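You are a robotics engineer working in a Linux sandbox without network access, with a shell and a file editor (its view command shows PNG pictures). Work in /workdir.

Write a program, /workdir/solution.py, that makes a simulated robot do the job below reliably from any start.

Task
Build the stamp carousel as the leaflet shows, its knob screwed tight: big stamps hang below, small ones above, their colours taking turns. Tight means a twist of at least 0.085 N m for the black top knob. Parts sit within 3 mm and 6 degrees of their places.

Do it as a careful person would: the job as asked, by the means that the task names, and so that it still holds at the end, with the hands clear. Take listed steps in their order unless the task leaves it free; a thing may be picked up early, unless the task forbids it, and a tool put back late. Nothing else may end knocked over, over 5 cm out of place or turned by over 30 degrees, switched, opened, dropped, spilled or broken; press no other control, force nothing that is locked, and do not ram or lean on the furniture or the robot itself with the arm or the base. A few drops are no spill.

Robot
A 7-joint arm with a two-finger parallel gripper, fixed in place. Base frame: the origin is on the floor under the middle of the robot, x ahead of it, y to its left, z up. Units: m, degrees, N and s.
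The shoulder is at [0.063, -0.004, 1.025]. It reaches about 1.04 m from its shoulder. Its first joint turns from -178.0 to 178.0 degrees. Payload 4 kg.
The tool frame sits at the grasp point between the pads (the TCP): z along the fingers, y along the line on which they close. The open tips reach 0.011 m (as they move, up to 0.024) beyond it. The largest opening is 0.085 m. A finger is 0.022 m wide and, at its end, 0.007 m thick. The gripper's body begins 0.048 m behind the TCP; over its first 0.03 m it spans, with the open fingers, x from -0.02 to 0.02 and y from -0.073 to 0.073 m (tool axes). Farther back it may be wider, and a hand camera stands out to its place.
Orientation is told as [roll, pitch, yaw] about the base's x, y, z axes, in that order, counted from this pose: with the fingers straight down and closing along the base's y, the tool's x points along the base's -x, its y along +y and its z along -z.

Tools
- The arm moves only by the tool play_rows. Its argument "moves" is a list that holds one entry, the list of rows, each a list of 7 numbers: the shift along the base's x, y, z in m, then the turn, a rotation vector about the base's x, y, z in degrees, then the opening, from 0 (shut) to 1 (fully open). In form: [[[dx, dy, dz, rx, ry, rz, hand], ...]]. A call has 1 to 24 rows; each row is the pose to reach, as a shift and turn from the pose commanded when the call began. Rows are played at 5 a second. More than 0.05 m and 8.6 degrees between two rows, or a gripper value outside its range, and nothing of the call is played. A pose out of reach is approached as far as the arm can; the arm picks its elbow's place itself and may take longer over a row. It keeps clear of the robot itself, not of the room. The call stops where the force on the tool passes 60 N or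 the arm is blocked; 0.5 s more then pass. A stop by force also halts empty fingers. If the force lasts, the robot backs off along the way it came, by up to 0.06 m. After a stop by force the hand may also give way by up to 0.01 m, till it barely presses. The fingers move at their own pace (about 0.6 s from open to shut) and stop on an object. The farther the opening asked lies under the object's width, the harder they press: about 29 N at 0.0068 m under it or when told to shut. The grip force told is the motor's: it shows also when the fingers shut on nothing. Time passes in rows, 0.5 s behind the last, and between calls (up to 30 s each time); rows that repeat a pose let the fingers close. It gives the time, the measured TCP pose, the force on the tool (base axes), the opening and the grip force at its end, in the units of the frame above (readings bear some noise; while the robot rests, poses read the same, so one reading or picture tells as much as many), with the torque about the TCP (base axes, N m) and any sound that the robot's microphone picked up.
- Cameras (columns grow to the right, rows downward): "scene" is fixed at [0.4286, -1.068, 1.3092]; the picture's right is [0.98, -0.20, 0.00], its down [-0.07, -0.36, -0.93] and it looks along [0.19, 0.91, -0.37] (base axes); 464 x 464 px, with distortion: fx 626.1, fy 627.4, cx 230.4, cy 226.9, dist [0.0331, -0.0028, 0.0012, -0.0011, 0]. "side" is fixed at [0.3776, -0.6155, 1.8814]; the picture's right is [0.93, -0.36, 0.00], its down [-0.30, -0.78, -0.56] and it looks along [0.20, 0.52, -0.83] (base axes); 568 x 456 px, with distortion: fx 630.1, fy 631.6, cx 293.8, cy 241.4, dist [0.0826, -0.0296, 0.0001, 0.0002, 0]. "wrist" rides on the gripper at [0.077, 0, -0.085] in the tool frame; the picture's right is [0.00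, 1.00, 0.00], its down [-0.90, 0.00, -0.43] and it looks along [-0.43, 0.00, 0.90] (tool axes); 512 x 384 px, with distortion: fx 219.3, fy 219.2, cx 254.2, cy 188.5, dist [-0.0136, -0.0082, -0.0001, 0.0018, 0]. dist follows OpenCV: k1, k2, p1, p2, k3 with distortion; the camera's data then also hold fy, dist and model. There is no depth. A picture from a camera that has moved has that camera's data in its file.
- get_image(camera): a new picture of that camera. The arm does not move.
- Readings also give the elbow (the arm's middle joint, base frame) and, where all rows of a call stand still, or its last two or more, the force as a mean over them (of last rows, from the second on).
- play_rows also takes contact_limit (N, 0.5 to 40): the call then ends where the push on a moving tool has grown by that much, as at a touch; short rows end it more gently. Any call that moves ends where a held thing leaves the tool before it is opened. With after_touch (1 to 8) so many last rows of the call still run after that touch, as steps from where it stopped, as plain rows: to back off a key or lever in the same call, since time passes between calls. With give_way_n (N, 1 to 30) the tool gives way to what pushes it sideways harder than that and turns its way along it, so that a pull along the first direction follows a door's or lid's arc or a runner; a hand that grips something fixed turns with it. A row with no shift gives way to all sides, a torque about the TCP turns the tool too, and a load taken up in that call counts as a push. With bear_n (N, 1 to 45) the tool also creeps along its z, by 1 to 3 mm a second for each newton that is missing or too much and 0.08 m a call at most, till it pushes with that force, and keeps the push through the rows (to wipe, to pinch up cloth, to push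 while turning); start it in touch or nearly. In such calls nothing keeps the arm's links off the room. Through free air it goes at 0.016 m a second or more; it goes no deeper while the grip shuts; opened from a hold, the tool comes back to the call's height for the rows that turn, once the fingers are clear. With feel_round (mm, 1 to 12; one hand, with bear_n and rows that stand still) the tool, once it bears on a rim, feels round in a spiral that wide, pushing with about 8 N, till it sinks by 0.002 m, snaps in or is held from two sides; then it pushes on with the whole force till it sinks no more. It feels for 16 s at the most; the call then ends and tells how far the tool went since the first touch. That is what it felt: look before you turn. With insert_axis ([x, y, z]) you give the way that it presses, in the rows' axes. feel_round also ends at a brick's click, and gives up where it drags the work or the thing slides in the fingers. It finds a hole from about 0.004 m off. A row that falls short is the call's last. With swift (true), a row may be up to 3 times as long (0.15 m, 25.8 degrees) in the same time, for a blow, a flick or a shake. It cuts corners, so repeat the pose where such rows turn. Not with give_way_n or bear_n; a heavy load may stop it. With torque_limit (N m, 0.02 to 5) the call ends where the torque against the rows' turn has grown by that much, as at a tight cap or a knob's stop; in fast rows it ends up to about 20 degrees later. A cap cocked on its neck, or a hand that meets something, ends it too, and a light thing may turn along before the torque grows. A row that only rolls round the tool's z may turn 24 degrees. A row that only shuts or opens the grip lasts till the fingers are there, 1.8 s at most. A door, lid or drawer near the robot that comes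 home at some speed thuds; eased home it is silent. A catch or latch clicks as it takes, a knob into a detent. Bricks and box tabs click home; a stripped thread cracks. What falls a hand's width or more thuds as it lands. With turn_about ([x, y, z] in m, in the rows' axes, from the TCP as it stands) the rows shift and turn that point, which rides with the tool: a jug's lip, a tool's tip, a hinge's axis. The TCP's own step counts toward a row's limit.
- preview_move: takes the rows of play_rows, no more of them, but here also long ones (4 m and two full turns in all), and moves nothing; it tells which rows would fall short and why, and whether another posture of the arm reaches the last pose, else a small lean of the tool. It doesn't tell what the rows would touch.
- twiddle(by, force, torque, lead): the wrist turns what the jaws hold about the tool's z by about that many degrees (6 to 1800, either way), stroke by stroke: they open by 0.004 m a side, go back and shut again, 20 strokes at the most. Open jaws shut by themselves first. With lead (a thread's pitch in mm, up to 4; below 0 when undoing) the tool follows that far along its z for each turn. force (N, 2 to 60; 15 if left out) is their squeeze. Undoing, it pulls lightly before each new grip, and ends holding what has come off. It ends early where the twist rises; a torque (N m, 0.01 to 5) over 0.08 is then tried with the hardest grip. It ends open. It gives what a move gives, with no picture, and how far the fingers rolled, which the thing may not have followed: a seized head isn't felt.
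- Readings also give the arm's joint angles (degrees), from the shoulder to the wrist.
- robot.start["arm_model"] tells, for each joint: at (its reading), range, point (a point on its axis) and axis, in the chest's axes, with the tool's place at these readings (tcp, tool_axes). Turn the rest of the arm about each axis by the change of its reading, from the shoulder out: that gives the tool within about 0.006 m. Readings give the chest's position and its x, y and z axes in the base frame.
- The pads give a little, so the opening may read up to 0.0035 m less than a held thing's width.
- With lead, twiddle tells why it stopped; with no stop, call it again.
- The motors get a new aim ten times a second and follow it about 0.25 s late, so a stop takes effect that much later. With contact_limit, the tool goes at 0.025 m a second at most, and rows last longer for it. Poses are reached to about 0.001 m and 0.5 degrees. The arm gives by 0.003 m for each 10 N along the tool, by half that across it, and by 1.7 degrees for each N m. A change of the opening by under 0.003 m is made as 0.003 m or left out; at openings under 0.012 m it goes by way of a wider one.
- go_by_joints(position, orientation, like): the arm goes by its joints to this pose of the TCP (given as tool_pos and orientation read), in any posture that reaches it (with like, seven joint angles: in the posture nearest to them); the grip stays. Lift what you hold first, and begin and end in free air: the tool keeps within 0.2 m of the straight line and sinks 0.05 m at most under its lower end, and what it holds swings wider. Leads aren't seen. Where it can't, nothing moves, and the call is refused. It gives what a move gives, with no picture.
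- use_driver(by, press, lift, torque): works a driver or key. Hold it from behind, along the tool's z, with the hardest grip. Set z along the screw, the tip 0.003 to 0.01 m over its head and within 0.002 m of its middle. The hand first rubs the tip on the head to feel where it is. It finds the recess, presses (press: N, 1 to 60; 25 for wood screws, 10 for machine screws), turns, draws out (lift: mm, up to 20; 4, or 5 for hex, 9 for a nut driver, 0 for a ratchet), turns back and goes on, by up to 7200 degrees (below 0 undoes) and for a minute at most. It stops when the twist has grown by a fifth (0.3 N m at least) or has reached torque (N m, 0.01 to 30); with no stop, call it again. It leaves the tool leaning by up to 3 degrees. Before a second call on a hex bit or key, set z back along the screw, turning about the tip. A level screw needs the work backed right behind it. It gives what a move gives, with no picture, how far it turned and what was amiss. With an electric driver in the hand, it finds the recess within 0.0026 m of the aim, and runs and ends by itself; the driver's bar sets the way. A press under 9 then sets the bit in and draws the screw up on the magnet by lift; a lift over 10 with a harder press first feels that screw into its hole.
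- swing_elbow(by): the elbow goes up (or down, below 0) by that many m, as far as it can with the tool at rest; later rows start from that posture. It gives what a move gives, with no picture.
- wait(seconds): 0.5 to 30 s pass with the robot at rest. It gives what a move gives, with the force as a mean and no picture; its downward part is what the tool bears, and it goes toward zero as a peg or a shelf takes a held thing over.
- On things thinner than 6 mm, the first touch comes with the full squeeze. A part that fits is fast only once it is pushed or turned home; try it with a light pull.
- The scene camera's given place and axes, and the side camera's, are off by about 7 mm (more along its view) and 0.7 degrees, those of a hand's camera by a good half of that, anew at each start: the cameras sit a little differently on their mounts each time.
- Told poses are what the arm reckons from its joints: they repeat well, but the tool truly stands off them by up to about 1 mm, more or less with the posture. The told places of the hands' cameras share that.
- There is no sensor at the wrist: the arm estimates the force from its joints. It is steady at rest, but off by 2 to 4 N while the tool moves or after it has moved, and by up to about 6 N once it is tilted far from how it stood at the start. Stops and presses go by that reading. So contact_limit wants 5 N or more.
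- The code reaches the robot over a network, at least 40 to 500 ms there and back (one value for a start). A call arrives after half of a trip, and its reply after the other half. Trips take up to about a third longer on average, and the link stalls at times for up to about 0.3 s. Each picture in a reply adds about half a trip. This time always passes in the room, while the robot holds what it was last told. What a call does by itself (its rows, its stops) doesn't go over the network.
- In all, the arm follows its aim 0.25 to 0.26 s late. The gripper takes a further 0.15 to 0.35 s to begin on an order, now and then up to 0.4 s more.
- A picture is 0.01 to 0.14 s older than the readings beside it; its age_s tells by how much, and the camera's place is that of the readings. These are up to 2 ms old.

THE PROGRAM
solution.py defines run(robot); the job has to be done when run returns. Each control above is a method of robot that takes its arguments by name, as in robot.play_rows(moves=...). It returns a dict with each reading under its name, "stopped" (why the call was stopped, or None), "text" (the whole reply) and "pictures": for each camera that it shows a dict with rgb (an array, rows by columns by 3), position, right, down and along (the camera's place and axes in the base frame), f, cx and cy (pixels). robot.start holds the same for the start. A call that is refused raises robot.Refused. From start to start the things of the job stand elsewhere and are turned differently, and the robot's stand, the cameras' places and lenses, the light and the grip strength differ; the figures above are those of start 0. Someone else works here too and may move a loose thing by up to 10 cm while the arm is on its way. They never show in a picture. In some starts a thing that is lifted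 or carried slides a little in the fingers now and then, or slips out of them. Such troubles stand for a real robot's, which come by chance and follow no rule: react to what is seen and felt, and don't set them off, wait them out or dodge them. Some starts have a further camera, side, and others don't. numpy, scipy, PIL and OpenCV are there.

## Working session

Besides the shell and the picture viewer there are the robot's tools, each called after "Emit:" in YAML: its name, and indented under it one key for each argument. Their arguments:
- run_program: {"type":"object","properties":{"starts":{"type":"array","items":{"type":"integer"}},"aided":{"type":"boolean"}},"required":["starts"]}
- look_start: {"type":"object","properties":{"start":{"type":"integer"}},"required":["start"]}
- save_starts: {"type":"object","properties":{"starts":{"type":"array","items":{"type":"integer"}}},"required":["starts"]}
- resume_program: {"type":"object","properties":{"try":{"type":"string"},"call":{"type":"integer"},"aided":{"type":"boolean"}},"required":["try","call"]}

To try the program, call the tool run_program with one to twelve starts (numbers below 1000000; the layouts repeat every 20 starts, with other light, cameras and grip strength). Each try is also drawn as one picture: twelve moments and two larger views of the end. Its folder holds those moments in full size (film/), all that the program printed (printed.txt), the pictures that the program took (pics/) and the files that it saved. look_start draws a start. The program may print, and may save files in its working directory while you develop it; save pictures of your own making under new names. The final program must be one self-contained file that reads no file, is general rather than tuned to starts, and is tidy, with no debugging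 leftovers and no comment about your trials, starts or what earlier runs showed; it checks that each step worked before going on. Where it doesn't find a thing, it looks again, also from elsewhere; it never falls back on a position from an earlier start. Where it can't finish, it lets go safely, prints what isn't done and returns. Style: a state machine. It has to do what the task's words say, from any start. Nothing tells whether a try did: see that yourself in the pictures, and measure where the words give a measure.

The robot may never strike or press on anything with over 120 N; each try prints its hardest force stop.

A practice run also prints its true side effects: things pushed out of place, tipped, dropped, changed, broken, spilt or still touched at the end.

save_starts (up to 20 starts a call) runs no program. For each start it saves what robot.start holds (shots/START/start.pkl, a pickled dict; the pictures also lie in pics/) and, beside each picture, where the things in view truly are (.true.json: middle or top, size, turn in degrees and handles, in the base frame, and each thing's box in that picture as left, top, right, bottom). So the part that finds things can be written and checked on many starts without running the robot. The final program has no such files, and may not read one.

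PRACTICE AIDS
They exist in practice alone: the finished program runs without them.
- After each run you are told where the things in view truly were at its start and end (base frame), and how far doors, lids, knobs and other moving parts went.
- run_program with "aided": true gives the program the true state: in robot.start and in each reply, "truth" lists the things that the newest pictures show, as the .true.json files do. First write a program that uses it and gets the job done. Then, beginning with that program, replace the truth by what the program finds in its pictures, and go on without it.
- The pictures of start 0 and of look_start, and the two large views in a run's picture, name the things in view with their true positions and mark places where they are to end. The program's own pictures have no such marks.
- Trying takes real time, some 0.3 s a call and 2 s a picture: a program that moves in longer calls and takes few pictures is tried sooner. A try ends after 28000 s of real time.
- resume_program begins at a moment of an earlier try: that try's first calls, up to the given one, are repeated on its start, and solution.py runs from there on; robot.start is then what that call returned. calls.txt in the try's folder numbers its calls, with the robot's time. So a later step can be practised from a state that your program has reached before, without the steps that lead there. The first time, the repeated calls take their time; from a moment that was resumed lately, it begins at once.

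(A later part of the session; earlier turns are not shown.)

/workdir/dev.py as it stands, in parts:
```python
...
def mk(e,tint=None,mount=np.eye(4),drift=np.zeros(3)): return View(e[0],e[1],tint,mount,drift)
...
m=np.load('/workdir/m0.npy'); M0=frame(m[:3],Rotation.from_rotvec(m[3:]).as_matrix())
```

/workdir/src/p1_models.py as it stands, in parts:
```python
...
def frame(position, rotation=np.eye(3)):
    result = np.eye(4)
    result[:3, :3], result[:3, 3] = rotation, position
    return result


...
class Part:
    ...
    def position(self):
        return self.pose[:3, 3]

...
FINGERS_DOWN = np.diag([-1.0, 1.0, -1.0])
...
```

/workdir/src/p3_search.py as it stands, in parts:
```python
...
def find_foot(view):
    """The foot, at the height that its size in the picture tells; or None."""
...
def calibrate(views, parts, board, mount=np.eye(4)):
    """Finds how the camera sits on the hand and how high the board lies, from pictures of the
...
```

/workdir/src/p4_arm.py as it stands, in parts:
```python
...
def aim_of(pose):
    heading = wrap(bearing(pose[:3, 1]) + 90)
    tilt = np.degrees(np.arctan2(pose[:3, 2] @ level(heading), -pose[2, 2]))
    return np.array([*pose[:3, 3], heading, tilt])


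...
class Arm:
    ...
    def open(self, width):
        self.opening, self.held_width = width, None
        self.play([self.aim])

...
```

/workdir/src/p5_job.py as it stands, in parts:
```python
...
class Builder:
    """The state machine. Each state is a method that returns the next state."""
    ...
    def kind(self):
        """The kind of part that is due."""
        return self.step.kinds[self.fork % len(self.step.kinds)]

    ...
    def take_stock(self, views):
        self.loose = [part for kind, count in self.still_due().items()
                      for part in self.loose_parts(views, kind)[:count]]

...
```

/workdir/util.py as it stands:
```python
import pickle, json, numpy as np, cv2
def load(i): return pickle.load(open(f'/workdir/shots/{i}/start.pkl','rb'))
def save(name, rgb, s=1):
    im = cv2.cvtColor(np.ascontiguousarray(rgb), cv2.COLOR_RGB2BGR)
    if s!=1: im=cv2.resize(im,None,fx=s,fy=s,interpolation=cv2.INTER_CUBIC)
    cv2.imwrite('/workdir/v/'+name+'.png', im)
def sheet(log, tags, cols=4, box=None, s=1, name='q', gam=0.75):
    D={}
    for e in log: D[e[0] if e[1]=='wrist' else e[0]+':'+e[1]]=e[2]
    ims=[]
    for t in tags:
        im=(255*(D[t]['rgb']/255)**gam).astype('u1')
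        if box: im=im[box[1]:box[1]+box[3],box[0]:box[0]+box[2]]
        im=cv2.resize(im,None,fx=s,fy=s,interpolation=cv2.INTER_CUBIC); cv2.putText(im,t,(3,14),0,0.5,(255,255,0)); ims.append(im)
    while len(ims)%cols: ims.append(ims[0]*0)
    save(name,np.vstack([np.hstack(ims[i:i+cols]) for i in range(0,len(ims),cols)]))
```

Emit:
run_program:
  starts: [1,2,3,4,5,6,7,8,9,10,11,12]

```text
start 1: the program ran to its end; ended at 569 s after 344 calls; force stops 0; side effects: stamp knob is still touched; picture: runs/013_start1/film.png
truly, at the start (base frame, m): carousel foot middle [0.716, 0.049, 0.841], turned -88.0 degrees; steel sleeve middle [0.564, 0.106, 0.772], turned -88.0 degrees; white washer middle [0.617, 0.108, 0.754], turned -88.0 degrees; big stamp wheel middle [0.727, 0.224, 0.756], turned -88.0 degrees; big red stamp middle [0.615, 0.174, 0.773], turned -88.0 degrees; big blue stamp middle [0.557, 0.172, 0.773], turned -88.0 degrees; big red stamp middle [0.613, 0.236, 0.773], turned -88.0 degrees; big blue stamp middle [0.555, 0.234, 0.773], turned -88.0 degrees; big red stamp middle [0.553, 0.296, 0.773], turned -88.0 degrees; big blue stamp middle [0.611, 0.298, 0.773], turned -88.0 degrees; steel sleeve middle [0.567, -0.018, 0.772], turned -88.0 degrees; white washer middle [0.62, -0.016, 0.754], turned -88.0 degrees; small stamp wheel middle [0.745, -0.115, 0.756], turned -88.0 degrees; small green stamp middle [0.622, -0.082, 0.768], turned -88.0 degrees; small yellow stamp middle [0.564, -0.084, 0.768], turned -88.0 degrees; small green stamp middle [0.624, -0.144, 0.768], turned -88.0 degrees
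truly, at the end (base frame, m): carousel foot middle [0.716, 0.049, 0.841], turned -88.0 degrees; steel sleeve middle [0.716, 0.05, 0.788], turned -88.0 degrees; white washer middle [0.716, 0.049, 0.817], turned 66.0 degrees; big stamp wheel middle [0.716, 0.049, 0.831], turned -87.0 degrees; big red stamp middle [0.666, 0.075, 0.81], turned -149.0 degrees; big blue stamp middle [0.714, 0.106, 0.81], turned 151.0 degrees; big red stamp middle [0.764, 0.08, 0.81], turned 92.0 degrees; big blue stamp middle [0.767, 0.024, 0.81], turned 33.0 degrees; big red stamp middle [0.719, -0.007, 0.81], turned -29.0 degrees; big blue stamp middle [0.668, 0.017, 0.81], turned -87.0 degrees; steel sleeve middle [0.716, 0.049, 0.871], turned -86.0 degrees; white washer middle [0.716, 0.049, 0.9], turned -135.0 degrees; small stamp wheel middle [0.716, 0.049, 0.914], turned -88.0 degrees; small green stamp middle [0.681, 0.069, 0.896], turned -150.0 degrees; small yellow stamp middle [0.716, 0.088, 0.896], turned 149.0 degrees; small green stamp middle [0.75, 0.069, 0.896], turned 89.0 degrees
the lower sleeve: the arm stopped short: None
the knob: the carousel is not where it was
Not done: the knob

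start 2: the program ran to its end; ended at 887 s after 418 calls; force stops 0; side effects: none; picture: runs/013_start2/film.png
truly, at the start (base frame, m): carousel foot middle [0.714, 0.036, 0.841], turned -89.0 degrees; steel sleeve middle [0.564, 0.096, 0.772], turned -89.0 degrees; white washer middle [0.617, 0.097, 0.754], turned -89.0 degrees; big stamp wheel middle [0.729, 0.211, 0.756], turned -89.0 degrees; big red stamp middle [0.616, 0.163, 0.773], turned -89.0 degrees; big blue stamp middle [0.558, 0.162, 0.773], turned -89.0 degrees; big red stamp middle [0.615, 0.225, 0.773], turned -89.0 degrees; big blue stamp middle [0.557, 0.224, 0.773], turned -89.0 degrees; big red stamp middle [0.556, 0.286, 0.773], turned -89.0 degrees; big blue stamp middle [0.614, 0.287, 0.773], turned -89.0 degrees; steel sleeve middle [0.565, -0.028, 0.772], turned -89.0 degrees; white washer middle [0.618, -0.027, 0.754], turned -89.0 degrees; small stamp wheel middle [0.741, -0.128, 0.756], turned -89.0 degrees; small green stamp middle [0.619, -0.093, 0.768], turned -89.0 degrees; small yellow stamp middle [0.561, -0.094, 0.768], turned -89.0 degrees; small green stamp middle [0.62, -0.155, 0.768], turned -89.0 degrees
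truly, at the end (base frame, m): carousel foot middle [0.714, 0.036, 0.841], turned -89.0 degrees; steel sleeve middle [0.715, 0.036, 0.788], turned -89.0 degrees; white washer middle [0.715, 0.036, 0.817], turned 46.0 degrees; big stamp wheel middle [0.715, 0.036, 0.831], turned -87.0 degrees; big red stamp middle [0.665, 0.063, 0.81], turned -149.0 degrees; big blue stamp middle [0.713, 0.094, 0.81], turned 151.0 degrees; big red stamp middle [0.763, 0.067, 0.81], turned 92.0 degrees; big blue stamp middle [0.766, 0.009, 0.81], turned 32.0 degrees; big red stamp middle [0.717, -0.021, 0.81], turned -28.0 degrees; big blue stamp middle [0.665, 0.005, 0.81], turned -88.0 degrees; steel sleeve middle [0.715, 0.036, 0.871], turned -87.0 degrees; white washer middle [0.715, 0.035, 0.9], turned -138.0 degrees; small stamp wheel middle [0.715, 0.036, 0.914], turned -89.0 degrees; small green stamp middle [0.68, 0.056, 0.896], turned -150.0 degrees; small yellow stamp middle [0.715, 0.075, 0.896], turned 149.0 degrees; small green stamp middle [0.75, 0.056, 0.896], turned 90.0 degrees
the knob: the carousel is not where it was
the knob: no knob is to be seen
the knob: no knob is to be seen
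the knob: no knob is to be seen
the knob: no knob is to be seen
the knob: no knob is to be seen
the knob: no knob is to be seen
the knob: no knob is to be seen
the knob: no knob is to be seen
Not done: the knob

start 3: the program ran to its end; ended at 691 s after 355 calls; force stops 0; side effects: none; picture: runs/013_start3/film.png
truly, at the start (base frame, m): carousel foot middle [0.723, 0.013, 0.841], turned -88.0 degrees; steel sleeve middle [0.571, 0.069, 0.772], turned -88.0 degrees; white washer middle [0.624, 0.072, 0.754], turned -88.0 degrees; big stamp wheel middle [0.733, 0.189, 0.756], turned -88.0 degrees; big red stamp middle [0.621, 0.137, 0.773], turned -88.0 degrees; big blue stamp middle [0.563, 0.135, 0.773], turned -88.0 degrees; big red stamp middle [0.619, 0.199, 0.773], turned -88.0 degrees; big blue stamp middle [0.561, 0.197, 0.773], turned -88.0 degrees; big red stamp middle [0.558, 0.259, 0.773], turned -88.0 degrees; big blue stamp middle [0.616, 0.261, 0.773], turned -88.0 degrees; steel sleeve middle [0.576, -0.054, 0.772], turned -88.0 degrees; white washer middle [0.629, -0.052, 0.754], turned -88.0 degrees; small stamp wheel middle [0.754, -0.151, 0.756], turned -88.0 degrees; small green stamp middle [0.631, -0.118, 0.768], turned -88.0 degrees; small yellow stamp middle [0.573, -0.121, 0.768], turned -88.0 degrees; small green stamp middle [0.634, -0.18, 0.768], turned -88.0 degrees
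truly, at the end (base frame, m): carousel foot middle [0.724, 0.011, 0.841], turned -90.0 degrees; steel sleeve middle [0.725, 0.011, 0.788], turned -90.0 degrees; white washer middle [0.725, 0.011, 0.817], turned 66.0 degrees; big stamp wheel middle [0.725, 0.011, 0.831], turned -88.0 degrees; big red stamp middle [0.674, 0.038, 0.81], turned -150.0 degrees; big blue stamp middle [0.723, 0.069, 0.81], turned 150.0 degrees; big red stamp middle [0.773, 0.041, 0.81], turned 90.0 degrees; big blue stamp middle [0.775, -0.016, 0.81], turned 32.0 degrees; big red stamp middle [0.726, -0.046, 0.81], turned -30.0 degrees; big blue stamp middle [0.674, -0.02, 0.81], turned -90.0 degrees; steel sleeve middle [0.725, 0.011, 0.871], turned -88.0 degrees; white washer middle [0.724, 0.011, 0.9], turned -135.0 degrees; small stamp wheel middle [0.724, 0.011, 0.914], turned -91.0 degrees; small green stamp middle [0.691, 0.032, 0.896], turned -152.0 degrees; small yellow stamp middle [0.725, 0.051, 0.896], turned 147.0 degrees; small green stamp middle [0.759, 0.03, 0.896], turned 88.0 degrees
The carousel is built.

start 4: the program ran to its end; ended at 573 s after 364 calls; force stops 0; side effects: stamp knob is still touched; picture: runs/013_start4/film.png
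truly, at the start (base frame, m): carousel foot middle [0.719, 0.064, 0.841], turned -90.0 degrees; steel sleeve middle [0.569, 0.125, 0.772], turned -90.0 degrees; white washer middle [0.622, 0.125, 0.754], turned -90.0 degrees; big stamp wheel middle [0.735, 0.239, 0.756], turned -90.0 degrees; big red stamp middle [0.621, 0.191, 0.773], turned -90.0 degrees; big blue stamp middle [0.563, 0.191, 0.773], turned -90.0 degrees; big red stamp middle [0.621, 0.253, 0.773], turned -90.0 degrees; big blue stamp middle [0.563, 0.253, 0.773], turned -90.0 degrees; big red stamp middle [0.563, 0.315, 0.773], turned -90.0 degrees; big blue stamp middle [0.621, 0.315, 0.773], turned -90.0 degrees; steel sleeve middle [0.569, 0.001, 0.772], turned -90.0 degrees; white washer middle [0.622, 0.001, 0.754], turned -90.0 degrees; small stamp wheel middle [0.745, -0.101, 0.756], turned -90.0 degrees; small green stamp middle [0.623, -0.065, 0.768], turned -90.0 degrees; small yellow stamp middle [0.565, -0.065, 0.768], turned -90.0 degrees; small green stamp middle [0.623, -0.127, 0.768], turned -90.0 degrees
truly, at the end (base frame, m): carousel foot middle [0.719, 0.064, 0.841], turned -90.0 degrees; steel sleeve middle [0.719, 0.064, 0.788], turned -89.0 degrees; white washer middle [0.72, 0.064, 0.817], turned 71.0 degrees; big stamp wheel middle [0.719, 0.064, 0.831], turned -88.0 degrees; big red stamp middle [0.669, 0.091, 0.81], turned -149.0 degrees; big blue stamp middle [0.718, 0.121, 0.81], turned 152.0 degrees; big red stamp middle [0.768, 0.094, 0.81], turned 92.0 degrees; big blue stamp middle [0.77, 0.037, 0.81], turned 33.0 degrees; big red stamp middle [0.721, 0.007, 0.81], turned -28.0 degrees; big blue stamp middle [0.67, 0.033, 0.81], turned -87.0 degrees;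 steel sleeve middle [0.719, 0.064, 0.871], turned -88.0 degrees; white washer middle [0.719, 0.063, 0.9], turned -127.0 degrees; small stamp wheel middle [0.719, 0.063, 0.914], turned -90.0 degrees; small green stamp middle [0.684, 0.084, 0.896], turned -150.0 degrees; small yellow stamp middle [0.719, 0.103, 0.896], turned 151.0 degrees; small green stamp middle [0.754, 0.083, 0.896], turned 91.0 degrees
the lower sleeve: the arm stopped short: None
the lower sleeve: the arm stopped short: None
the lower sleeve: the arm stopped short: None
the knob: the carousel is not where it was
Not done: the knob

start 5: the program ran to its end; ended at 91 s after 44 calls; force stops 0; side effects: stamp washer0 is still touched; picture: runs/013_start5/film.png
truly, at the start (base frame, m): carousel foot middle [0.72, 0.052, 0.841], turned -91.0 degrees; steel sleeve middle [0.571, 0.116, 0.772], turned -91.0 degrees; white washer middle [0.624, 0.116, 0.754], turned -91.0 degrees; big stamp wheel middle [0.739, 0.227, 0.756], turned -91.0 degrees; big red stamp middle [0.625, 0.182, 0.773], turned -91.0 degrees; big blue stamp middle [0.567, 0.183, 0.773], turned -91.0 degrees; big red stamp middle [0.625, 0.244, 0.773], turned -91.0 degrees; big blue stamp middle [0.567, 0.245, 0.773], turned -91.0 degrees; big red stamp middle [0.568, 0.307, 0.773], turned -91.0 degrees; big blue stamp middle [0.626, 0.306, 0.773], turned -91.0 degrees; steel sleeve middle [0.569, -0.007, 0.772], turned -91.0 degrees; white washer middle [0.622, -0.008, 0.754], turned -91.0 degrees; small stamp wheel middle [0.742, -0.113, 0.756], turned -91.0 degrees; small green stamp middle [0.621, -0.074, 0.768], turned -91.0 degrees; small yellow stamp middle [0.563, -0.073, 0.768], turned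 -91.0 degrees; small green stamp middle [0.62, -0.136, 0.768], turned -91.0 degrees
truly, at the end (base frame, m): carousel foot middle [0.72, 0.052, 0.841], turned -91.0 degrees; steel sleeve middle [0.72, 0.053, 0.788], turned -91.0 degrees; white washer middle [0.722, 0.053, 0.937], turned -126.0 degrees; big stamp wheel middle [0.739, 0.227, 0.756], turned -91.0 degrees; big red stamp middle [0.625, 0.182, 0.773], turned -91.0 degrees; big blue stamp middle [0.567, 0.183, 0.773], turned -91.0 degrees; big red stamp middle [0.625, 0.244, 0.773], turned -91.0 degrees; big blue stamp middle [0.568, 0.245, 0.773], turned -91.0 degrees; big red stamp middle [0.568, 0.307, 0.773], turned -91.0 degrees; big blue stamp middle [0.626, 0.306, 0.773], turned -91.0 degrees; steel sleeve middle [0.569, -0.007, 0.772], turned -91.0 degrees; white washer middle [0.622, -0.008, 0.754], turned -91.0 degrees; small stamp wheel middle [0.742, -0.113, 0.756], turned -91.0 degrees; small green stamp middle [0.621, -0.074, 0.768], turned -91.0 degrees; small yellow stamp middle [0.563, -0.073, 0.768], turned -91.0 degrees; small green stamp middle [0.62, -0.136, 0.768], turned -91.0 degrees
the lower washer: the part did not go over the rod's tip
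Not done: the lower washer, the big wheel, the big stamps, the upper sleeve, the upper washer, the small wheel, the small stamps, the knob

start 6: the program ran to its end; ended at 299 s after 197 calls; force stops 0; side effects: stamp washer1 is still touched; picture: runs/013_start6/film.png
truly, at the start (base frame, m): carousel foot middle [0.717, 0.032, 0.841], turned -88.0 degrees; steel sleeve middle [0.565, 0.09, 0.772], turned -88.0 degrees; white washer middle [0.618, 0.091, 0.754], turned -88.0 degrees; big stamp wheel middle [0.729, 0.208, 0.756], turned -88.0 degrees; big red stamp middle [0.616, 0.157, 0.773], turned -88.0 degrees; big blue stamp middle [0.558, 0.155, 0.773], turned -88.0 degrees; big red stamp middle [0.614, 0.219, 0.773], turned -88.0 degrees; big blue stamp middle [0.556, 0.217, 0.773], turned -88.0 degrees; big red stamp middle [0.554, 0.279, 0.773], turned -88.0 degrees; big blue stamp middle [0.612, 0.281, 0.773], turned -88.0 degrees; steel sleeve middle [0.569, -0.034, 0.772], turned -88.0 degrees; white washer middle [0.622, -0.033, 0.754], turned -88.0 degrees; small stamp wheel middle [0.747, -0.132, 0.756], turned -88.0 degrees; small green stamp middle [0.624, -0.099, 0.768], turned -88.0 degrees; small yellow stamp middle [0.566, -0.101, 0.768], turned -88.0 degrees; small green stamp middle [0.626, -0.161, 0.768], turned -88.0 degrees
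truly, at the end (base frame, m): carousel foot middle [0.718, 0.032, 0.841], turned -88.0 degrees; steel sleeve middle [0.718, 0.033, 0.788], turned -88.0 degrees; white washer middle [0.718, 0.032, 0.817], turned 63.0 degrees; big stamp wheel middle [0.718, 0.032, 0.831], turned -88.0 degrees; big red stamp middle [0.668, 0.06, 0.81], turned -150.0 degrees; big blue stamp middle [0.717, 0.09, 0.81], turned 150.0 degrees; big red stamp middle [0.766, 0.062, 0.81], turned 91.0 degrees; big blue stamp middle [0.768, 0.005, 0.81], turned 32.0 degrees; big red stamp middle [0.72, -0.024, 0.81], turned -29.0 degrees; big blue stamp middle [0.669, 0.002, 0.81], turned -89.0 degrees; steel sleeve middle [0.718, 0.032, 0.871], turned -89.0 degrees; white washer middle [0.719, 0.033, 0.929], turned -73.0 degrees; small stamp wheel middle [0.747, -0.132, 0.756], turned -88.0 degrees; small green stamp middle [0.624, -0.099, 0.768], turned -88.0 degrees; small yellow stamp middle [0.566, -0.101, 0.768], turned -88.0 degrees; small green stamp middle [0.626, -0.161, 0.768], turned -88.0 degrees
the upper washer: the part did not go over the rod's tip
Not done: the upper washer, the small wheel, the small stamps, the knob

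start 7: the program ran to its end; ended at 672 s after 405 calls; force stops 0; side effects: none; picture: runs/013_start7/film.png
truly, at the start (base frame, m): carousel foot middle [0.727, 0.021, 0.841], turned -89.0 degrees; steel sleeve middle [0.575, 0.079, 0.772], turned -89.0 degrees; white washer middle [0.628, 0.08, 0.754], turned -89.0 degrees; big stamp wheel middle [0.74, 0.196, 0.756], turned -89.0 degrees; big red stamp middle [0.627, 0.146, 0.773], turned -89.0 degrees; big blue stamp middle [0.569, 0.145, 0.773], turned -89.0 degrees; big red stamp middle [0.625, 0.208, 0.773], turned -89.0 degrees; big blue stamp middle [0.567, 0.207, 0.773], turned -89.0 degrees; big red stamp middle [0.566, 0.269, 0.773], turned -89.0 degrees; big blue stamp middle [0.624, 0.27, 0.773], turned -89.0 degrees; steel sleeve middle [0.579, -0.045, 0.772], turned -89.0 degrees; white washer middle [0.632, -0.043, 0.754], turned -89.0 degrees; small stamp wheel middle [0.756, -0.143, 0.756], turned -89.0 degrees; small green stamp middle [0.633, -0.109, 0.768], turned -89.0 degrees; small yellow stamp middle [0.575, -0.111, 0.768], turned -89.0 degrees; small green stamp middle [0.635, -0.171, 0.768], turned -89.0 degrees
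truly, at the end (base frame, m): carousel foot middle [0.727, 0.021, 0.841], turned -89.0 degrees; steel sleeve middle [0.727, 0.021, 0.788], turned -88.0 degrees; white washer middle [0.727, 0.021, 0.817], turned 62.0 degrees; big stamp wheel middle [0.727, 0.021, 0.831], turned -86.0 degrees; big red stamp middle [0.676, 0.047, 0.81], turned -149.0 degrees; big blue stamp middle [0.724, 0.079, 0.81], turned 152.0 degrees; big red stamp middle [0.775, 0.052, 0.81], turned 93.0 degrees; big blue stamp middle [0.779, -0.005, 0.81], turned 33.0 degrees; big red stamp middle [0.73, -0.037, 0.81], turned -27.0 degrees; big blue stamp middle [0.678, -0.011, 0.81], turned -88.0 degrees; steel sleeve middle [0.727, 0.021, 0.871], turned -86.0 degrees; white washer middle [0.727, 0.021, 0.9], turned -167.0 degrees; small stamp wheel middle [0.727, 0.021, 0.914], turned -88.0 degrees; small green stamp middle [0.691, 0.04, 0.896], turned -148.0 degrees; small yellow stamp middle [0.725, 0.063, 0.896], turned 152.0 degrees; small green stamp middle [0.764, 0.043, 0.896], turned 90.0 degrees
the knob: the knob is not on the rod
the knob: no knob is to be seen
the knob: no knob is to be seen
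the knob: no knob is to be seen
the knob: no knob is to be seen
the knob: no knob is to be seen
the knob: no knob is to be seen
the knob: no knob is to be seen
the knob: no knob is to be seen
Not done: the knob

start 8: the program ran to its end; ended at 168 s after 97 calls; force stops 0; side effects: none; picture: runs/013_start8/film.png
truly, at the start (base frame, m): carousel foot middle [0.71, 0.021, 0.841], turned -88.0 degrees; steel sleeve middle [0.559, 0.079, 0.772], turned -88.0 degrees; white washer middle [0.612, 0.08, 0.754], turned -88.0 degrees; big stamp wheel middle [0.722, 0.196, 0.756], turned -88.0 degrees; big red stamp middle [0.61, 0.146, 0.773], turned -88.0 degrees; big blue stamp middle [0.552, 0.144, 0.773], turned -88.0 degrees; big red stamp middle [0.608, 0.208, 0.773], turned -88.0 degrees; big blue stamp middle [0.55, 0.206, 0.773], turned -88.0 degrees; big red stamp middle [0.548, 0.268, 0.773], turned -88.0 degrees; big blue stamp middle [0.606, 0.27, 0.773], turned -88.0 degrees; steel sleeve middle [0.562, -0.045, 0.772], turned -88.0 degrees; white washer middle [0.615, -0.044, 0.754], turned -88.0 degrees; small stamp wheel middle [0.74, -0.143, 0.756], turned -88.0 degrees; small green stamp middle [0.617, -0.11, 0.768], turned -88.0 degrees; small yellow stamp middle [0.559, -0.111, 0.768], turned -88.0 degrees; small green stamp middle [0.619, -0.172, 0.768], turned -88.0 degrees
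truly, at the end (base frame, m): carousel foot middle [0.71, 0.021, 0.841], turned -88.0 degrees; steel sleeve middle [0.559, 0.079, 0.772], turned -88.0 degrees; white washer middle [0.612, 0.08, 0.754], turned -88.0 degrees; big stamp wheel middle [0.722, 0.196, 0.756], turned -88.0 degrees; big red stamp middle [0.61, 0.146, 0.773], turned -88.0 degrees; big blue stamp middle [0.552, 0.144, 0.773], turned -88.0 degrees; big red stamp middle [0.608, 0.208, 0.773], turned -88.0 degrees; big blue stamp middle [0.55, 0.206, 0.773], turned -88.0 degrees; big red stamp middle [0.548, 0.268, 0.773], turned -88.0 degrees; big blue stamp middle [0.606, 0.27, 0.773], turned -88.0 degrees; steel sleeve middle [0.562, -0.045, 0.772], turned -88.0 degrees; white washer middle [0.615, -0.044, 0.754], turned -88.0 degrees; small stamp wheel middle [0.74, -0.143, 0.756], turned -88.0 degrees; small green stamp middle [0.617, -0.11, 0.768], turned -88.0 degrees; small yellow stamp middle [0.559, -0.111, 0.768], turned -88.0 degrees; small green stamp middle [0.619, -0.172, 0.768], turned -88.0 degrees
the lower sleeve: the arm stopped short: None
the lower sleeve: the arm stopped short: None
the lower sleeve: the arm stopped short: None
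the lower sleeve: the arm stopped short: None
the lower sleeve: the arm stopped short: None
the lower sleeve: the arm stopped short: None
the lower sleeve: the arm stopped short: None
the lower sleeve: the arm stopped short: None
the lower sleeve: the arm stopped short: None
Not done: the lower sleeve, the lower washer, the big wheel, the big stamps, the upper sleeve, the upper washer, the small wheel, the small stamps, the knob

start 9: the program ran to its end; ended at 119 s after 63 calls; force stops 0; side effects: stamp wheel big is still touched; picture: runs/013_start9/film.png
truly, at the start (base frame, m): carousel foot middle [0.725, 0.057, 0.841], turned -87.0 degrees; steel sleeve middle [0.572, 0.111, 0.772], turned -87.0 degrees; white washer middle [0.625, 0.114, 0.754], turned -87.0 degrees; big stamp wheel middle [0.732, 0.233, 0.756], turned -87.0 degrees; big red stamp middle [0.621, 0.18, 0.773], turned -87.0 degrees; big blue stamp middle [0.563, 0.177, 0.773], turned -87.0 degrees; big red stamp middle [0.618, 0.242, 0.773], turned -87.0 degrees; big blue stamp middle [0.56, 0.239, 0.773], turned -87.0 degrees; big red stamp middle [0.557, 0.301, 0.773], turned -87.0 degrees; big blue stamp middle [0.615, 0.304, 0.773], turned -87.0 degrees; steel sleeve middle [0.578, -0.013, 0.772], turned -87.0 degrees; white washer middle [0.631, -0.01, 0.754], turned -87.0 degrees; small stamp wheel middle [0.758, -0.106, 0.756], turned -87.0 degrees; small green stamp middle [0.635, -0.076, 0.768], turned -87.0 degrees; small yellow stamp middle [0.577, -0.079, 0.768], turned -87.0 degrees; small green stamp middle [0.638, -0.138, 0.768], turned -87.0 degrees
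truly, at the end (base frame, m): carousel foot middle [0.725, 0.057, 0.841], turned -87.0 degrees; steel sleeve middle [0.725, 0.057, 0.788], turned -88.0 degrees; white washer middle [0.725, 0.057, 0.817], turned -125.0 degrees; big stamp wheel middle [0.725, 0.057, 0.939], turned -87.0 degrees; big red stamp middle [0.621, 0.18, 0.773], turned -87.0 degrees; big blue stamp middle [0.563, 0.177, 0.773], turned -87.0 degrees; big red stamp middle [0.618, 0.242, 0.773], turned -87.0 degrees; big blue stamp middle [0.56, 0.239, 0.773], turned -87.0 degrees; big red stamp middle [0.557, 0.301, 0.773], turned -87.0 degrees; big blue stamp middle [0.615, 0.304, 0.773], turned -87.0 degrees; steel sleeve middle [0.578, -0.013, 0.772], turned -87.0 degrees; white washer middle [0.631, -0.01, 0.754], turned -87.0 degrees; small stamp wheel middle [0.758, -0.106, 0.756], turned -87.0 degrees; small green stamp middle [0.635, -0.076, 0.768], turned -87.0 degrees; small yellow stamp middle [0.577, -0.079, 0.768], turned -87.0 degrees; small green stamp middle [0.638, -0.138, 0.768], turned -87.0 degrees
the big wheel: the part did not go over the rod's tip
Not done: the big wheel, the big stamps, the upper sleeve, the upper washer, the small wheel, the small stamps, the knob

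start 10: the program ran to its end; ended at 206 s after 97 calls; force stops 0; side effects: none; picture: runs/013_start10/film.png
truly, at the start (base frame, m): carousel foot middle [0.72, 0.021, 0.841], turned -91.0 degrees; steel sleeve middle [0.571, 0.085, 0.772], turned -91.0 degrees; white washer middle [0.624, 0.084, 0.754], turned -91.0 degrees; big stamp wheel middle [0.739, 0.195, 0.756], turned -91.0 degrees; big red stamp middle [0.625, 0.15, 0.773], turned -91.0 degrees; big blue stamp middle [0.567, 0.151, 0.773], turned -91.0 degrees; big red stamp middle [0.626, 0.212, 0.773], turned -91.0 degrees; big blue stamp middle [0.568, 0.213, 0.773], turned -91.0 degrees; big red stamp middle [0.568, 0.275, 0.773], turned -91.0 degrees; big blue stamp middle [0.626, 0.274, 0.773], turned -91.0 degrees; steel sleeve middle [0.569, -0.039, 0.772], turned -91.0 degrees; white washer middle [0.622, -0.04, 0.754], turned -91.0 degrees; small stamp wheel middle [0.743, -0.145, 0.756], turned -91.0 degrees; small green stamp middle [0.621, -0.106, 0.768], turned -91.0 degrees; small yellow stamp middle [0.563, -0.105, 0.768], turned -91.0 degrees; small green stamp middle [0.62, -0.168, 0.768], turned -91.0 degrees
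truly, at the end (base frame, m): carousel foot middle [0.72, 0.021, 0.841], turned -91.0 degrees; steel sleeve middle [0.571, 0.085, 0.772], turned -91.0 degrees; white washer middle [0.624, 0.084, 0.754], turned -91.0 degrees; big stamp wheel middle [0.739, 0.195, 0.756], turned -91.0 degrees; big red stamp middle [0.625, 0.15, 0.773], turned -91.0 degrees; big blue stamp middle [0.567, 0.151, 0.773], turned -91.0 degrees; big red stamp middle [0.626, 0.212, 0.773], turned -91.0 degrees; big blue stamp middle [0.568, 0.213, 0.773], turned -91.0 degrees; big red stamp middle [0.568, 0.275, 0.773], turned -91.0 degrees; big blue stamp middle [0.626, 0.274, 0.773], turned -91.0 degrees; steel sleeve middle [0.569, -0.039, 0.772], turned -91.0 degrees; white washer middle [0.622, -0.04, 0.754], turned -91.0 degrees; small stamp wheel middle [0.743, -0.145, 0.756], turned -91.0 degrees; small green stamp middle [0.621, -0.106, 0.768], turned -91.0 degrees; small yellow stamp middle [0.563, -0.105, 0.768], turned -91.0 degrees; small green stamp middle [0.62, -0.168, 0.768], turned -91.0 degrees
the lower sleeve: the arm stopped short: None
the lower sleeve: the arm stopped short: None
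the lower sleeve: the arm stopped short: None
the lower sleeve: the arm stopped short: None
the lower sleeve: the arm stopped short: None
the lower sleeve: the arm stopped short: None
the lower sleeve: the arm stopped short: None
the lower sleeve: the arm stopped short: None
the lower sleeve: the arm stopped short: None
Not done: the lower sleeve, the lower washer, the big wheel, the big stamps, the upper sleeve, the upper washer, the small wheel, the small stamps, the knob

start 11: the program ran to its end; ended at 517 s after 334 calls; force stops 0; side effects: stamp knob is still touched; picture: runs/013_start11/film.png
truly, at the start (base frame, m): carousel foot middle [0.715, 0.05, 0.841], turned -90.0 degrees; steel sleeve middle [0.565, 0.112, 0.772], turned -90.0 degrees; white washer middle [0.618, 0.112, 0.754], turned -90.0 degrees; big stamp wheel middle [0.732, 0.225, 0.756], turned -90.0 degrees; big red stamp middle [0.618, 0.178, 0.773], turned -90.0 degrees; big blue stamp middle [0.56, 0.178, 0.773], turned -90.0 degrees; big red stamp middle [0.618, 0.24, 0.773], turned -90.0 degrees; big blue stamp middle [0.56, 0.24, 0.773], turned -90.0 degrees; big red stamp middle [0.56, 0.302, 0.773], turned -90.0 degrees; big blue stamp middle [0.618, 0.302, 0.773], turned -90.0 degrees; steel sleeve middle [0.565, -0.012, 0.772], turned -90.0 degrees; white washer middle [0.618, -0.012, 0.754], turned -90.0 degrees; small stamp wheel middle [0.74, -0.115, 0.756], turned -90.0 degrees; small green stamp middle [0.618, -0.078, 0.768], turned -90.0 degrees; small yellow stamp middle [0.56, -0.078, 0.768], turned -90.0 degrees; small green stamp middle [0.618, -0.14, 0.768], turned -90.0 degrees
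truly, at the end (base frame, m): carousel foot middle [0.715, 0.05, 0.841], turned -90.0 degrees; steel sleeve middle [0.716, 0.05, 0.788], turned -90.0 degrees; white washer middle [0.716, 0.049, 0.817], turned 60.0 degrees; big stamp wheel middle [0.715, 0.05, 0.831], turned -89.0 degrees; big red stamp middle [0.666, 0.077, 0.81], turned -149.0 degrees; big blue stamp middle [0.715, 0.107, 0.81], turned 151.0 degrees; big red stamp middle [0.765, 0.079, 0.81], turned 90.0 degrees; big blue stamp middle [0.765, 0.022, 0.81], turned 32.0 degrees; big red stamp middle [0.716, -0.008, 0.81], turned -28.0 degrees; big blue stamp middle [0.666, 0.019, 0.81], turned -88.0 degrees; steel sleeve middle [0.715, 0.05, 0.871], turned -88.0 degrees; white washer middle [0.715, 0.049, 0.9], turned -150.0 degrees; small stamp wheel middle [0.715, 0.049, 0.914], turned -90.0 degrees; small green stamp middle [0.681, 0.07, 0.896], turned -150.0 degrees; small yellow stamp middle [0.716, 0.088, 0.896], turned 150.0 degrees; small green stamp middle [0.75, 0.069, 0.896], turned 90.0 degrees
the knob: the carousel is not where it was
Not done: the knob

start 12: the program ran to its end; ended at 531 s after 344 calls; force stops 0; side effects: stamp knob is still touched; picture: runs/013_start12/film.png
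truly, at the start (base frame, m): carousel foot middle [0.723, 0.042, 0.841], turned -89.0 degrees; steel sleeve middle [0.572, 0.102, 0.772], turned -89.0 degrees; white washer middle [0.625, 0.103, 0.754], turned -89.0 degrees; big stamp wheel middle [0.737, 0.218, 0.756], turned -89.0 degrees; big red stamp middle [0.624, 0.169, 0.773], turned -89.0 degrees; big blue stamp middle [0.566, 0.168, 0.773], turned -89.0 degrees; big red stamp middle [0.623, 0.231, 0.773], turned -89.0 degrees; big blue stamp middle [0.565, 0.23, 0.773], turned -89.0 degrees; big red stamp middle [0.564, 0.292, 0.773], turned -89.0 degrees; big blue stamp middle [0.622, 0.293, 0.773], turned -89.0 degrees; steel sleeve middle [0.574, -0.022, 0.772], turned -89.0 degrees; white washer middle [0.627, -0.021, 0.754], turned -89.0 degrees; small stamp wheel middle [0.751, -0.122, 0.756], turned -89.0 degrees; small green stamp middle [0.628, -0.087, 0.768], turned -89.0 degrees; small yellow stamp middle [0.57, -0.088, 0.768], turned -89.0 degrees; small green stamp middle [0.629, -0.149, 0.768], turned -89.0 degrees
truly, at the end (base frame, m): carousel foot middle [0.723, 0.043, 0.841], turned -89.0 degrees; steel sleeve middle [0.723, 0.043, 0.788], turned -89.0 degrees; white washer middle [0.724, 0.042, 0.817], turned 65.0 degrees; big stamp wheel middle [0.723, 0.042, 0.831], turned -87.0 degrees; big red stamp middle [0.673, 0.069, 0.81], turned -149.0 degrees; big blue stamp middle [0.721, 0.1, 0.81], turned 151.0 degrees; big red stamp middle [0.771, 0.072, 0.81], turned 92.0 degrees; big blue stamp middle [0.774, 0.016, 0.81], turned 32.0 degrees; big red stamp middle [0.725, -0.014, 0.81], turned -29.0 degrees; big blue stamp middle [0.674, 0.011, 0.81], turned -88.0 degrees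; steel sleeve middle [0.723, 0.043, 0.871], turned -87.0 degrees; white washer middle [0.724, 0.042, 0.9], turned -125.0 degrees; small stamp wheel middle [0.724, 0.042, 0.914], turned -89.0 degrees; small green stamp middle [0.689, 0.063, 0.896], turned -150.0 degrees; small yellow stamp middle [0.724, 0.083, 0.896], turned 149.0 degrees; small green stamp middle [0.758, 0.062, 0.896], turned 90.0 degrees
the lower sleeve: the arm stopped short: None
the knob: the carousel is not where it was
Not done: the knob
```

```bash
cd /workdir
for s in 5 6 9; do echo "== $s"; grep -B9 -m1 "^AFTER" runs/013_start$s/trace.txt | cut -c1-200; done; echo == 7; grep -B16 -m1 "^AFTER" runs/013_start7/trace.txt | cut -c1-220; for s in 1 2 3 4 11 12; do echo "== $s"; awk '/^SCREW/{f=1} f' runs/013_start$s/trace.txt | grep -E "fit|twiddle|contact" | head -9 | cut -c1-200; done
```

```text
== 5
     fit grasp washer at [0.626  0.1152 0.7554] d [ 0.5 -0.6  0. ] lean [0. 0.]  sup 1.00/37
   call 36 play_rows {'contact_limit': 7} [0.6171, 0.1102, 0.7691] F [1.5, 1.6, 5.2] w 0.0364  {}
     settle [0.6167, 0.1098, 0.7691, 30.0, 52.0] err [ 0.4  0.5 -0. ] calls 1 F [1.6, 1.7, 5.1]
THREAD t=82.3 step=1 fork=0
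   pic 12 call 42
     fit look_at_work washer at [0.6938 0.0527 0.9516] d [ 0.2 -0.3  0.9] lean [0. 0.]  sup 0.87/60
     fit track_carousel foot at [0.7232 0.0519 0.7464] d [ 0.5 -0.2  0. ] lean [0. 0.]  sup 0.80/41
     settle [0.7124, 0.0524, 0.9567, 0.0, 51.8] err [ 0.5  0.6 -1.3] calls 1 F [1.4, 1.2, 1.0]
   call 44 play_rows {'contact_limit': 7} [0.7125, 0.0528, 0.9523] F [1.9, 0.6, 1.5] w 0.0209 stopped in row 5: the force on the tool changed by as much a {}
AFTER t=91.1 step=1 fork=0 the part did not go over the rod's tip State.THREAD
== 6
     fit grasp washer at [ 0.6208 -0.0324  0.7523] d [-1.1 -0.8  0. ] lean [0. 0.]  sup 1.00/39
   call 189 play_rows {'contact_limit': 7} [0.6191, -0.0318, 0.7716] F [-1.0, -1.9, 2.9] w 0.0364  {}
     settle [0.6176, -0.0316, 0.7717, -15.0, 20.0] err [ 1.5 -0.2 -0. ] calls 1 F [-1.3, -1.4, 2.6]
THREAD t=291.7 step=5 fork=1
   pic 40 call 195
     fit look_at_work washer at [0.6877 0.0327 0.9461] d [-0.3 -0.3 -0.8] lean [-0.1  0.1]  sup 0.93/60
     fit track_carousel big wheel at [0.7171 0.0322 0.8174] d [-0.2  0.1 -0. ] lean [-1.6  0.4] yaw 152.3 sup 0.76/131
     settle [0.7152, 0.0326, 0.9605, 0.0, 19.7001] err [ 0.7  0.4 -0.8] calls 1 F [1.4, -2.5, 1.9]
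   call 197 play_rows {'contact_limit': 7} [0.7166, 0.033, 0.9462] F [-0.6, 0.6, -0.7] w 0.022 stopped in row 6: the force on the tool changed by as much a {}
AFTER t=299.3 step=5 fork=1 the part did not go over the rod's tip State.THREAD
== 9
THREAD t=108.1 step=2 fork=0
   pic 15 call 58
     fit look_at_work big wheel at [0.7321 0.2329 0.815 ] d [-0.4  0.1  0.2] lean [0.  0.2] yaw -27.1 sup 0.92/176
     fit track_carousel foot at [0.7246 0.0566 0.7444] d [ 0.1 -0.6  0. ] lean [0. 0.]  sup 0.94/94
   pic 16 call 61
     fit look_at_work big wheel at [0.6946 0.0567 0.9492] d [0.1 0.  0. ] lean [0.4 0.3] yaw -27.1 sup 0.88/176
     fit track_carousel foot at [0.7246 0.0566 0.7444] d [0. 0. 0.] lean [0. 0.]  sup 0.00/0
     settle [0.7171, 0.0566, 0.9735, 0.0058, 30.3538] err [ 0.4 -0.1  0.1] calls 1 F [-0.8, -1.2, -1.5]
   call 63 play_rows {'contact_limit': 7} [0.7174, 0.0569, 0.9594] F [-0.5, -1.7, -1.2] w 0.019 stopped in row 6: the force on the tool changed by as much a {}
AFTER t=118.7 step=2 fork=0 the part did not go over the rod's tip State.THREAD
== 7
CHOOSE t=530.0 step=8 fork=1
GRASP t=530.0 step=8 fork=1
   pic 64 call 326
     fit grasp knob at [0.5972 0.0182 0.744 ] d [0.7 0.2 0. ] lean [0. 0.]  sup 1.00/42
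   call 328 play_rows {'contact_limit': 7} [0.5972, 0.0178, 0.7722] F [-1.4, 0.6, 1.1] w 0.0412  {}
     settle [0.5972, 0.0182, 0.773, -150.0, 0.0] err [ 0.2 -0.2 -0.3] calls 1 F [-1.4, 0.6, 1.0]
SCREW t=545.2 step=8 fork=1
   pic 65 call 334
     fit look_at_work knob at [0.6945 0.0201 0.9503] d [-2.3 -1.2  2.6] lean [-0. -0.]  sup 0.89/44
     fit track_carousel small wheel at [0.7273 0.0209 0.9022] d [ 0.3 -0.1 -0.1] lean [-0.3 -0.8] yaw 152.4 sup 0.52/75
     settle [0.7296, 0.022, 0.9671, -150.0, 0.0] err [-0.4  0.1  0.2] calls 1 F [-2.0, 1.6, 0.2]
   call 336 play_rows {'contact_limit': 5} [0.7292, 0.0218, 0.966] F [-2.7, 2.0, 0.9] w 0.0256 stopped in row 4: the force on the tool changed by as much a {}
   call 337 twiddle {'by': 900, 'force': 15, 'torque': 0.12, 'lead': 1.0} [0.729, 0.0212, 0.9621] F [-0.1, -0.4, 1.4] w 0.0 the grip shut on nothing {'fingers rolled': 0.0}
     settle [0.7272, 0.0208, 0.9621, 29.6997, 0.0] err [-0.   0.7  0.7] calls 1 F [0.3, -0.5, 0.5]
TIGHTEN t=573.3 step=8 fork=1
     settle [0.7272, 0.0208, 0.9621, 29.6997, 0.0] err [-0.   0.5  0.5] calls 1 F [0.2, -0.5, 0.5]
AFTER t=575.6 step=8 fork=1 the knob is not on the rod State.TIGHTEN
== 1
     fit look_at_work knob at [0.6846 0.049  0.9524] d [-1.3 -0.4  2.5] lean [ 0.1 -0.1]  sup 0.77/48
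     fit track_carousel small wheel at [0.7154 0.0494 0.903 ] d [-0.7  0.5  0. ] lean [-0.9 -1.1] yaw 151.9 sup 0.44/77
== 2
     fit look_at_work knob at [0.6818 0.0356 0.9516] d [-2.  -0.5  2.7] lean [ 0.1 -0.1]  sup 0.71/45
     fit track_carousel small wheel at [0.7142 0.0364 0.903 ] d [-0.7  0.2 -0. ] lean [-1.8 -2.6] yaw 151.1 sup 0.47/77
   call 335 play_rows {'contact_limit': 5} [0.714, 0.0359, 0.9632] F [-1.3, -1.5, -0.1] w 0.0255 stopped in row 4: the force on the tool changed by as much a {}
   call 336 twiddle {'by': 900, 'force': 15, 'torque': 0.12, 'lead': 1.0} [0.7145, 0.0358, 0.9611] F [0.0, -1.2, 0.8] w 0.0389  {'fingers rolled': 740.0}
   call 338 twiddle {'by': 900, 'force': 15, 'torque': 0.12, 'lead': 1.0} [0.7144, 0.036, 0.9594] F [-1.0, -1.1, 0.1] w 0.0389  {'fingers rolled': 890.0}
   call 340 twiddle {'by': 900, 'force': 15, 'torque': 0.12, 'lead': 1.0} [0.7146, 0.0358, 0.9578] F [-0.4, -0.1, 0.1] w 0.0389 the twist at the wrist rose to the torque asked for {'fingers rolled': 5
     fit track_carousel small wheel at [0.7144 0.0354 0.9031] d [ 0.5 -1.3  0.2] lean [ 0.9 -0.9] yaw 150.5 sup 0.44/116
== 3
     fit look_at_work knob at [0.691  0.0117 0.9524] d [-2.2 -0.9  2.8] lean [0. 0.]  sup 0.77/44
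     fit track_carousel small wheel at [0.7223 0.0129 0.903 ] d [-2.  -0.7 -0.1] lean [-0.7 -1.8] yaw 152.4 sup 0.54/70
   call 336 play_rows {'contact_limit': 5} [0.7232, 0.0139, 0.964] F [0.6, -0.1, 0.8] w 0.0257 stopped in row 4: the force on the tool changed by as much a {}
   call 337 twiddle {'by': 900, 'force': 15, 'torque': 0.12, 'lead': 1.0} [0.7233, 0.0141, 0.9604] F [1.1, -0.5, 0.5] w 0.0389  {'fingers rolled': 900.0}
   call 339 twiddle {'by': 900, 'force': 15, 'torque': 0.12, 'lead': 1.0} [0.7234, 0.0139, 0.9593] F [0.9, -0.1, 1.0] w 0.0389  {'fingers rolled': 730.0}
   call 341 twiddle {'by': 900, 'force': 15, 'torque': 0.12, 'lead': 1.0} [0.7235, 0.0142, 0.9585] F [0.9, 0.1, -0.2] w 0.0389 the twist at the wrist rose to the torque asked for {'fingers rolled': 50
     fit track_carousel small wheel at [0.7249 0.0107 0.9032] d [ 2.3 -2.   0.2] lean [-1.   0.6] yaw 150.0 sup 0.50/107
     fit check knob at [0.723  0.0116 0.9274] d [ 0.8 -0.9 -0.8] lean [0. 0.]  sup 0.91/54
== 4
     fit look_at_work knob at [0.6888 0.0613 0.9516] d [-1.9 -0.5  1.9] lean [-0.3  0.1]  sup 0.70/47
     fit track_carousel small wheel at [0.7186 0.0628 0.9032] d [-2.3  0.3 -0.2] lean [-1.9 -2.7] yaw 150.4 sup 0.36/75
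== 11
     fit look_at_work knob at [0.6827 0.0494 0.9511] d [-1.4 -0.4  2.1] lean [-0.  0.]  sup 0.71/48
     fit track_carousel small wheel at [0.715  0.0487 0.9031] d [0.2 0.2 0.4] lean [-0.7  0.4] yaw 149.6 sup 0.43/74
== 12
     fit look_at_work knob at [0.6903 0.0402 0.9503] d [-1.1 -0.5  2.5] lean [ 0.1 -0.1]  sup 0.73/49
     fit track_carousel small wheel at [0.7223 0.0425 0.9022] d [ 0.2  0.6 -0.2] lean [-0.3 -2. ] yaw 151.3 sup 0.45/74
```

```bash
cd /workdir && cat > t2.py <<'E'
from dev import *
import sys
for s in (1,8,10):
  C=pickle.load(open(f'runs/013_start{s}/calls.pkl','rb'))
  print(s)
  for n,(name,kw,r) in enumerate(C[:34]):
    if name=='play_rows' and n>14 and ('short' in r['text'] or n<20):
        R=Rotation.from_euler('xyz',r['orientation'],degrees=True).as_matrix()@FINGERS_DOWN
        a=aim_of(frame(r['tool_pos'],R))
        print(n,a[:3].round(3).tolist(),a[3:].round().tolist(),np.round(r['joint angles']).astype(int).tolist(),[l for l in r['text'].split('\n') if 'short' in l][:1])
E
python t2.py; sed -n 8,16p runs/013_start8/trace.txt | cut -c1-200
```

```text
1
15 [0.614, -0.121, 0.892] [60.0, 40.0] [-67, 76, -86, 82, 44, 61, 54] []
17 [0.531, -0.024, 0.892] [3.0, 51.0] [-22, 29, -18, 145, 2, -44, 11] ['out of reach, approached as far as the arm can: row 8 (row 8: joint 4 at its end (1 is at the shoulder); short by 0.006 m and 3.0 degrees)']
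18 [0.531, -0.023, 0.892] [3.0, 51.0] [-23, 29, -18, 145, 3, -43, 11] []
19 [0.531, -0.024, 0.964] [3.0, 51.0] [-30, 14, -24, 140, 9, -23, 2] []
8
15 [0.615, -0.149, 0.885] [60.0, 40.0] [-67, 78, -86, 79, 45, 64, 57] []
17 [0.527, -0.05, 0.885] [3.0, 52.0] [-34, 32, -24, 145, 6, -44, 15] ['out of reach, approached as far as the arm can: row 8 (row 8: joint 4 at its end (1 is at the shoulder); short by 0.007 m and 3.0 degrees)']
18 [0.527, -0.05, 0.885] [3.0, 51.0] [-34, 32, -24, 145, 6, -44, 16] []
19 [0.528, -0.051, 0.965] [3.0, 51.0] [-44, 15, -34, 139, 14, -22, 2] []
27 [0.523, 0.079, 0.849] [-0.0, 52.0] [-26, 84, -86, 145, 136, 107, -114] ['out of reach, approached as far as the arm can: row 9 (row 9: joint 4 at its end (1 is at the shoulder); short by 0.011 m and 0.0 degrees)']
10
15 [0.618, -0.15, 0.875] [60.0, 40.0] [-66, 74, -78, 78, 36, 60, 63] []
17 [0.532, -0.04, 0.866] [0.0, 52.0] [-57, 79, -86, 145, 139, 81, -97] ['out of reach, approached as far as the arm can: row 10 (row 10: joint 4 at its end (1 is at the shoulder); short by 0.029 m and 0.0 degrees)']
18 [0.532, -0.04, 0.866] [0.0, 52.0] [-57, 79, -86, 145, 139, 81, -97] []
19 [0.532, -0.04, 0.965] [0.0, 52.0] [-63, 64, -103, 139, 117, 72, -91] []
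27 [0.53, -0.04, 0.869] [-0.0, 52.0] [-57, 78, -86, 145, 138, 81, -98] ['out of reach, approached as far as the arm can: row 11 (row 11: joint 4 at its end (1 is at the shoulder); short by 0.032 m and 0.0 degrees)']
   pic 6 call 14
   pic 7 call 16
   board 0.7444 rod [0.7107 0.021  0.7444] yaw 1.5 sleeve [562, -45, 744] 0.94; sleeve [559, 79, 744] 0.92; washer [612, 80, 753] 1.00; washer [615, -44, 753] 0.99; big wheel [723, 197, 744] 0.95; big
CHOOSE t=27.9 step=0 fork=0
GRASP t=27.9 step=0 fork=0
AFTER t=40.6 step=0 fork=0 the arm stopped short: None State.GRASP
RECOVER t=40.6 step=0 fork=0
SURVEY t=41.5 step=0 fork=0
   pic 8 call 21
```

```bash
cd /workdir && cat >> dev.py <<'E'
import json
from PIL import Image
def runpics(run):
    """(picture, reading) for each get_image of a run made with the dev build"""
    C=pickle.load(open(f'/workdir/runs/{run}/calls.pkl','rb')); out=[None]
    files=[f for f in sorted(glob.glob(f'/workdir/runs/{run}/pics/*_wrist.png'))]
    idx=[n for n,c in enumerate(C) if c[0]=='get_image']; files=files[len(files)-len(idx):]
    for n,f in zip(idx,files):
        p=dict(C[n][2]['pictures']['wrist']); p['rgb']=np.array(Image.open(f).convert('RGB'))
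        out.append((p,next(c[2] for c in C[n::-1] if c[0]!='get_image' and isinstance(c[2],dict))))
    return out
def startup(P):
    v0=mk(P[1]); views=[v0]+[mk(p,v0.tint) for p in P[2:8]]
    b=Builder.__new__(Builder); b.done=0; b.forks=[]; b.tint=v0.tint
    foot=find_foot(v0); b.rod=foot.position; h=[b.rod[2]]
    b.mount,b.drift,b.board=calibrate(views,[foot],h[0]); h.append(b.board)
    b.take_stock(views)
    marks = [foot] + [part for part in b.loose if part.kind.family in ("wheel", "washer")]
    b.mount,b.drift,b.board=calibrate(views,marks,b.board,b.mount); b.take_stock(views); h.append(b.board)
    b.rod=np.append(foot.position[:2],b.board); b.h=np.array(h); b.views=views; b.marks=marks
    return b
def mvec(m): return np.r_[m[:3,3]*1000,Rotation.from_matrix(m[:3,:3]).as_rotvec(degrees=True)]
E
cat > t2.py <<'E'
from dev import *
TR={1:(716,49),2:(714,36),3:(723,13),4:(719,64),5:(720,52),6:(717,32),7:(727,21),8:(710,21),9:(725,57),10:(720,21),11:(715,50),12:(723,42)}
from multiprocessing import Pool
def f(s):
    P=runpics(f'013_start{s}'); b=startup(P)
    m2,d2,b2=calibrate(b.views,b.marks,b.board,b.mount)
    return '%d %s rod err %s mount %s drift %s again %.1f %s'%(s,b.h*1000,(b.rod[:2]*1000-TR[s]).round(1),mvec(b.mount).round(1),(b.drift*1000).round(1),b2*1000,(b.marks[0].position[:2]*1000-TR[s]).round(1))
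print('\n'.join(Pool(4).map(f,TR)))
E
nproc; python t2.py
```

```text
2
1 [751.68 744.08 744.19] rod err [-0.6  0. ] mount [-1.5  1.5  9.   0.5  0.1 -0.1] drift [-0.4  0.7 -0.1] again 744.2 [-0.6  0. ]
2 [747.7  743.99 744.11] rod err [0.4 0.1] mount [ 7.   1.4  3.4  0.  -0.1  0.1] drift [-0.5 -0.8  0.3] again 744.1 [0.4 0.1]
3 [740.98 744.86 744.75] rod err [0.7 0.3] mount [ 1.4 -3.5 -6.1 -0.1  0.3  0.4] drift [-0.6 -0.3  0. ] again 744.7 [0.6 0.3]
4 [747.16 744.46 744.58] rod err [ 1.3 -0.9] mount [ 1.1 -2.5  2.5 -0.   0.  -0. ] drift [1.1 0.4 0.2] again 744.6 [ 1.3 -0.9]
5 [753.86 745.95 746.43] rod err [2.  0.6] mount [ 5.7  0.8  5.  -0.4  0.4 -0.3] drift [-0.4 -0.5  0.1] again 746.4 [2.  0.6]
6 [746.27 743.36 743.29] rod err [-0.2  1.5] mount [ 0.7 -4.4  3.2  0.2 -0.5 -0.4] drift [-0.6 -0.6  0.1] again 743.3 [-0.2  1.5]
7 [740.39 744.18 743.96] rod err [-0.5 -0. ] mount [-0.6 -2.1 -6.3 -0.2 -0.1 -0.7] drift [0.8 0.7 0.1] again 743.9 [-0.5 -0. ]
8 [744.69 744.24 744.41] rod err [ 0.7 -0. ] mount [ 0.2  2.  -1.8 -0.2 -0.  -0.2] drift [0.6 0.5 0.2] again 744.4 [ 0.7 -0. ]
9 [748.04 744.47 744.4 ] rod err [-0.3  0. ] mount [ 3.4 -2.3  2.4  0.1  0.3 -0.2] drift [0.4 0.8 0.1] again 744.4 [-0.4  0. ]
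10 [735.18 743.73 744.22] rod err [ 0.3 -0.4] mount [ 1.2 -1.2 -7.5  0.2 -0.2 -0.1] drift [ 0.4 -0.6  0.1] again 744.2 [ 0.3 -0.4]
11 [743.67 744.12 744.12] rod err [-0.2 -0.6] mount [-0.3  1.3 -2.   0.   0.5 -0.3] drift [ 0.9 -0.6  0.1] again 744.1 [-0.2 -0.7]
12 [746.43 743.51 743.74] rod err [-0.8  0.1] mount [-2.4  2.8  3.8  0.1  0.4 -0.4] drift [ 0.7 -0.2  0.1] again 743.7 [-0.7  0.1]
```

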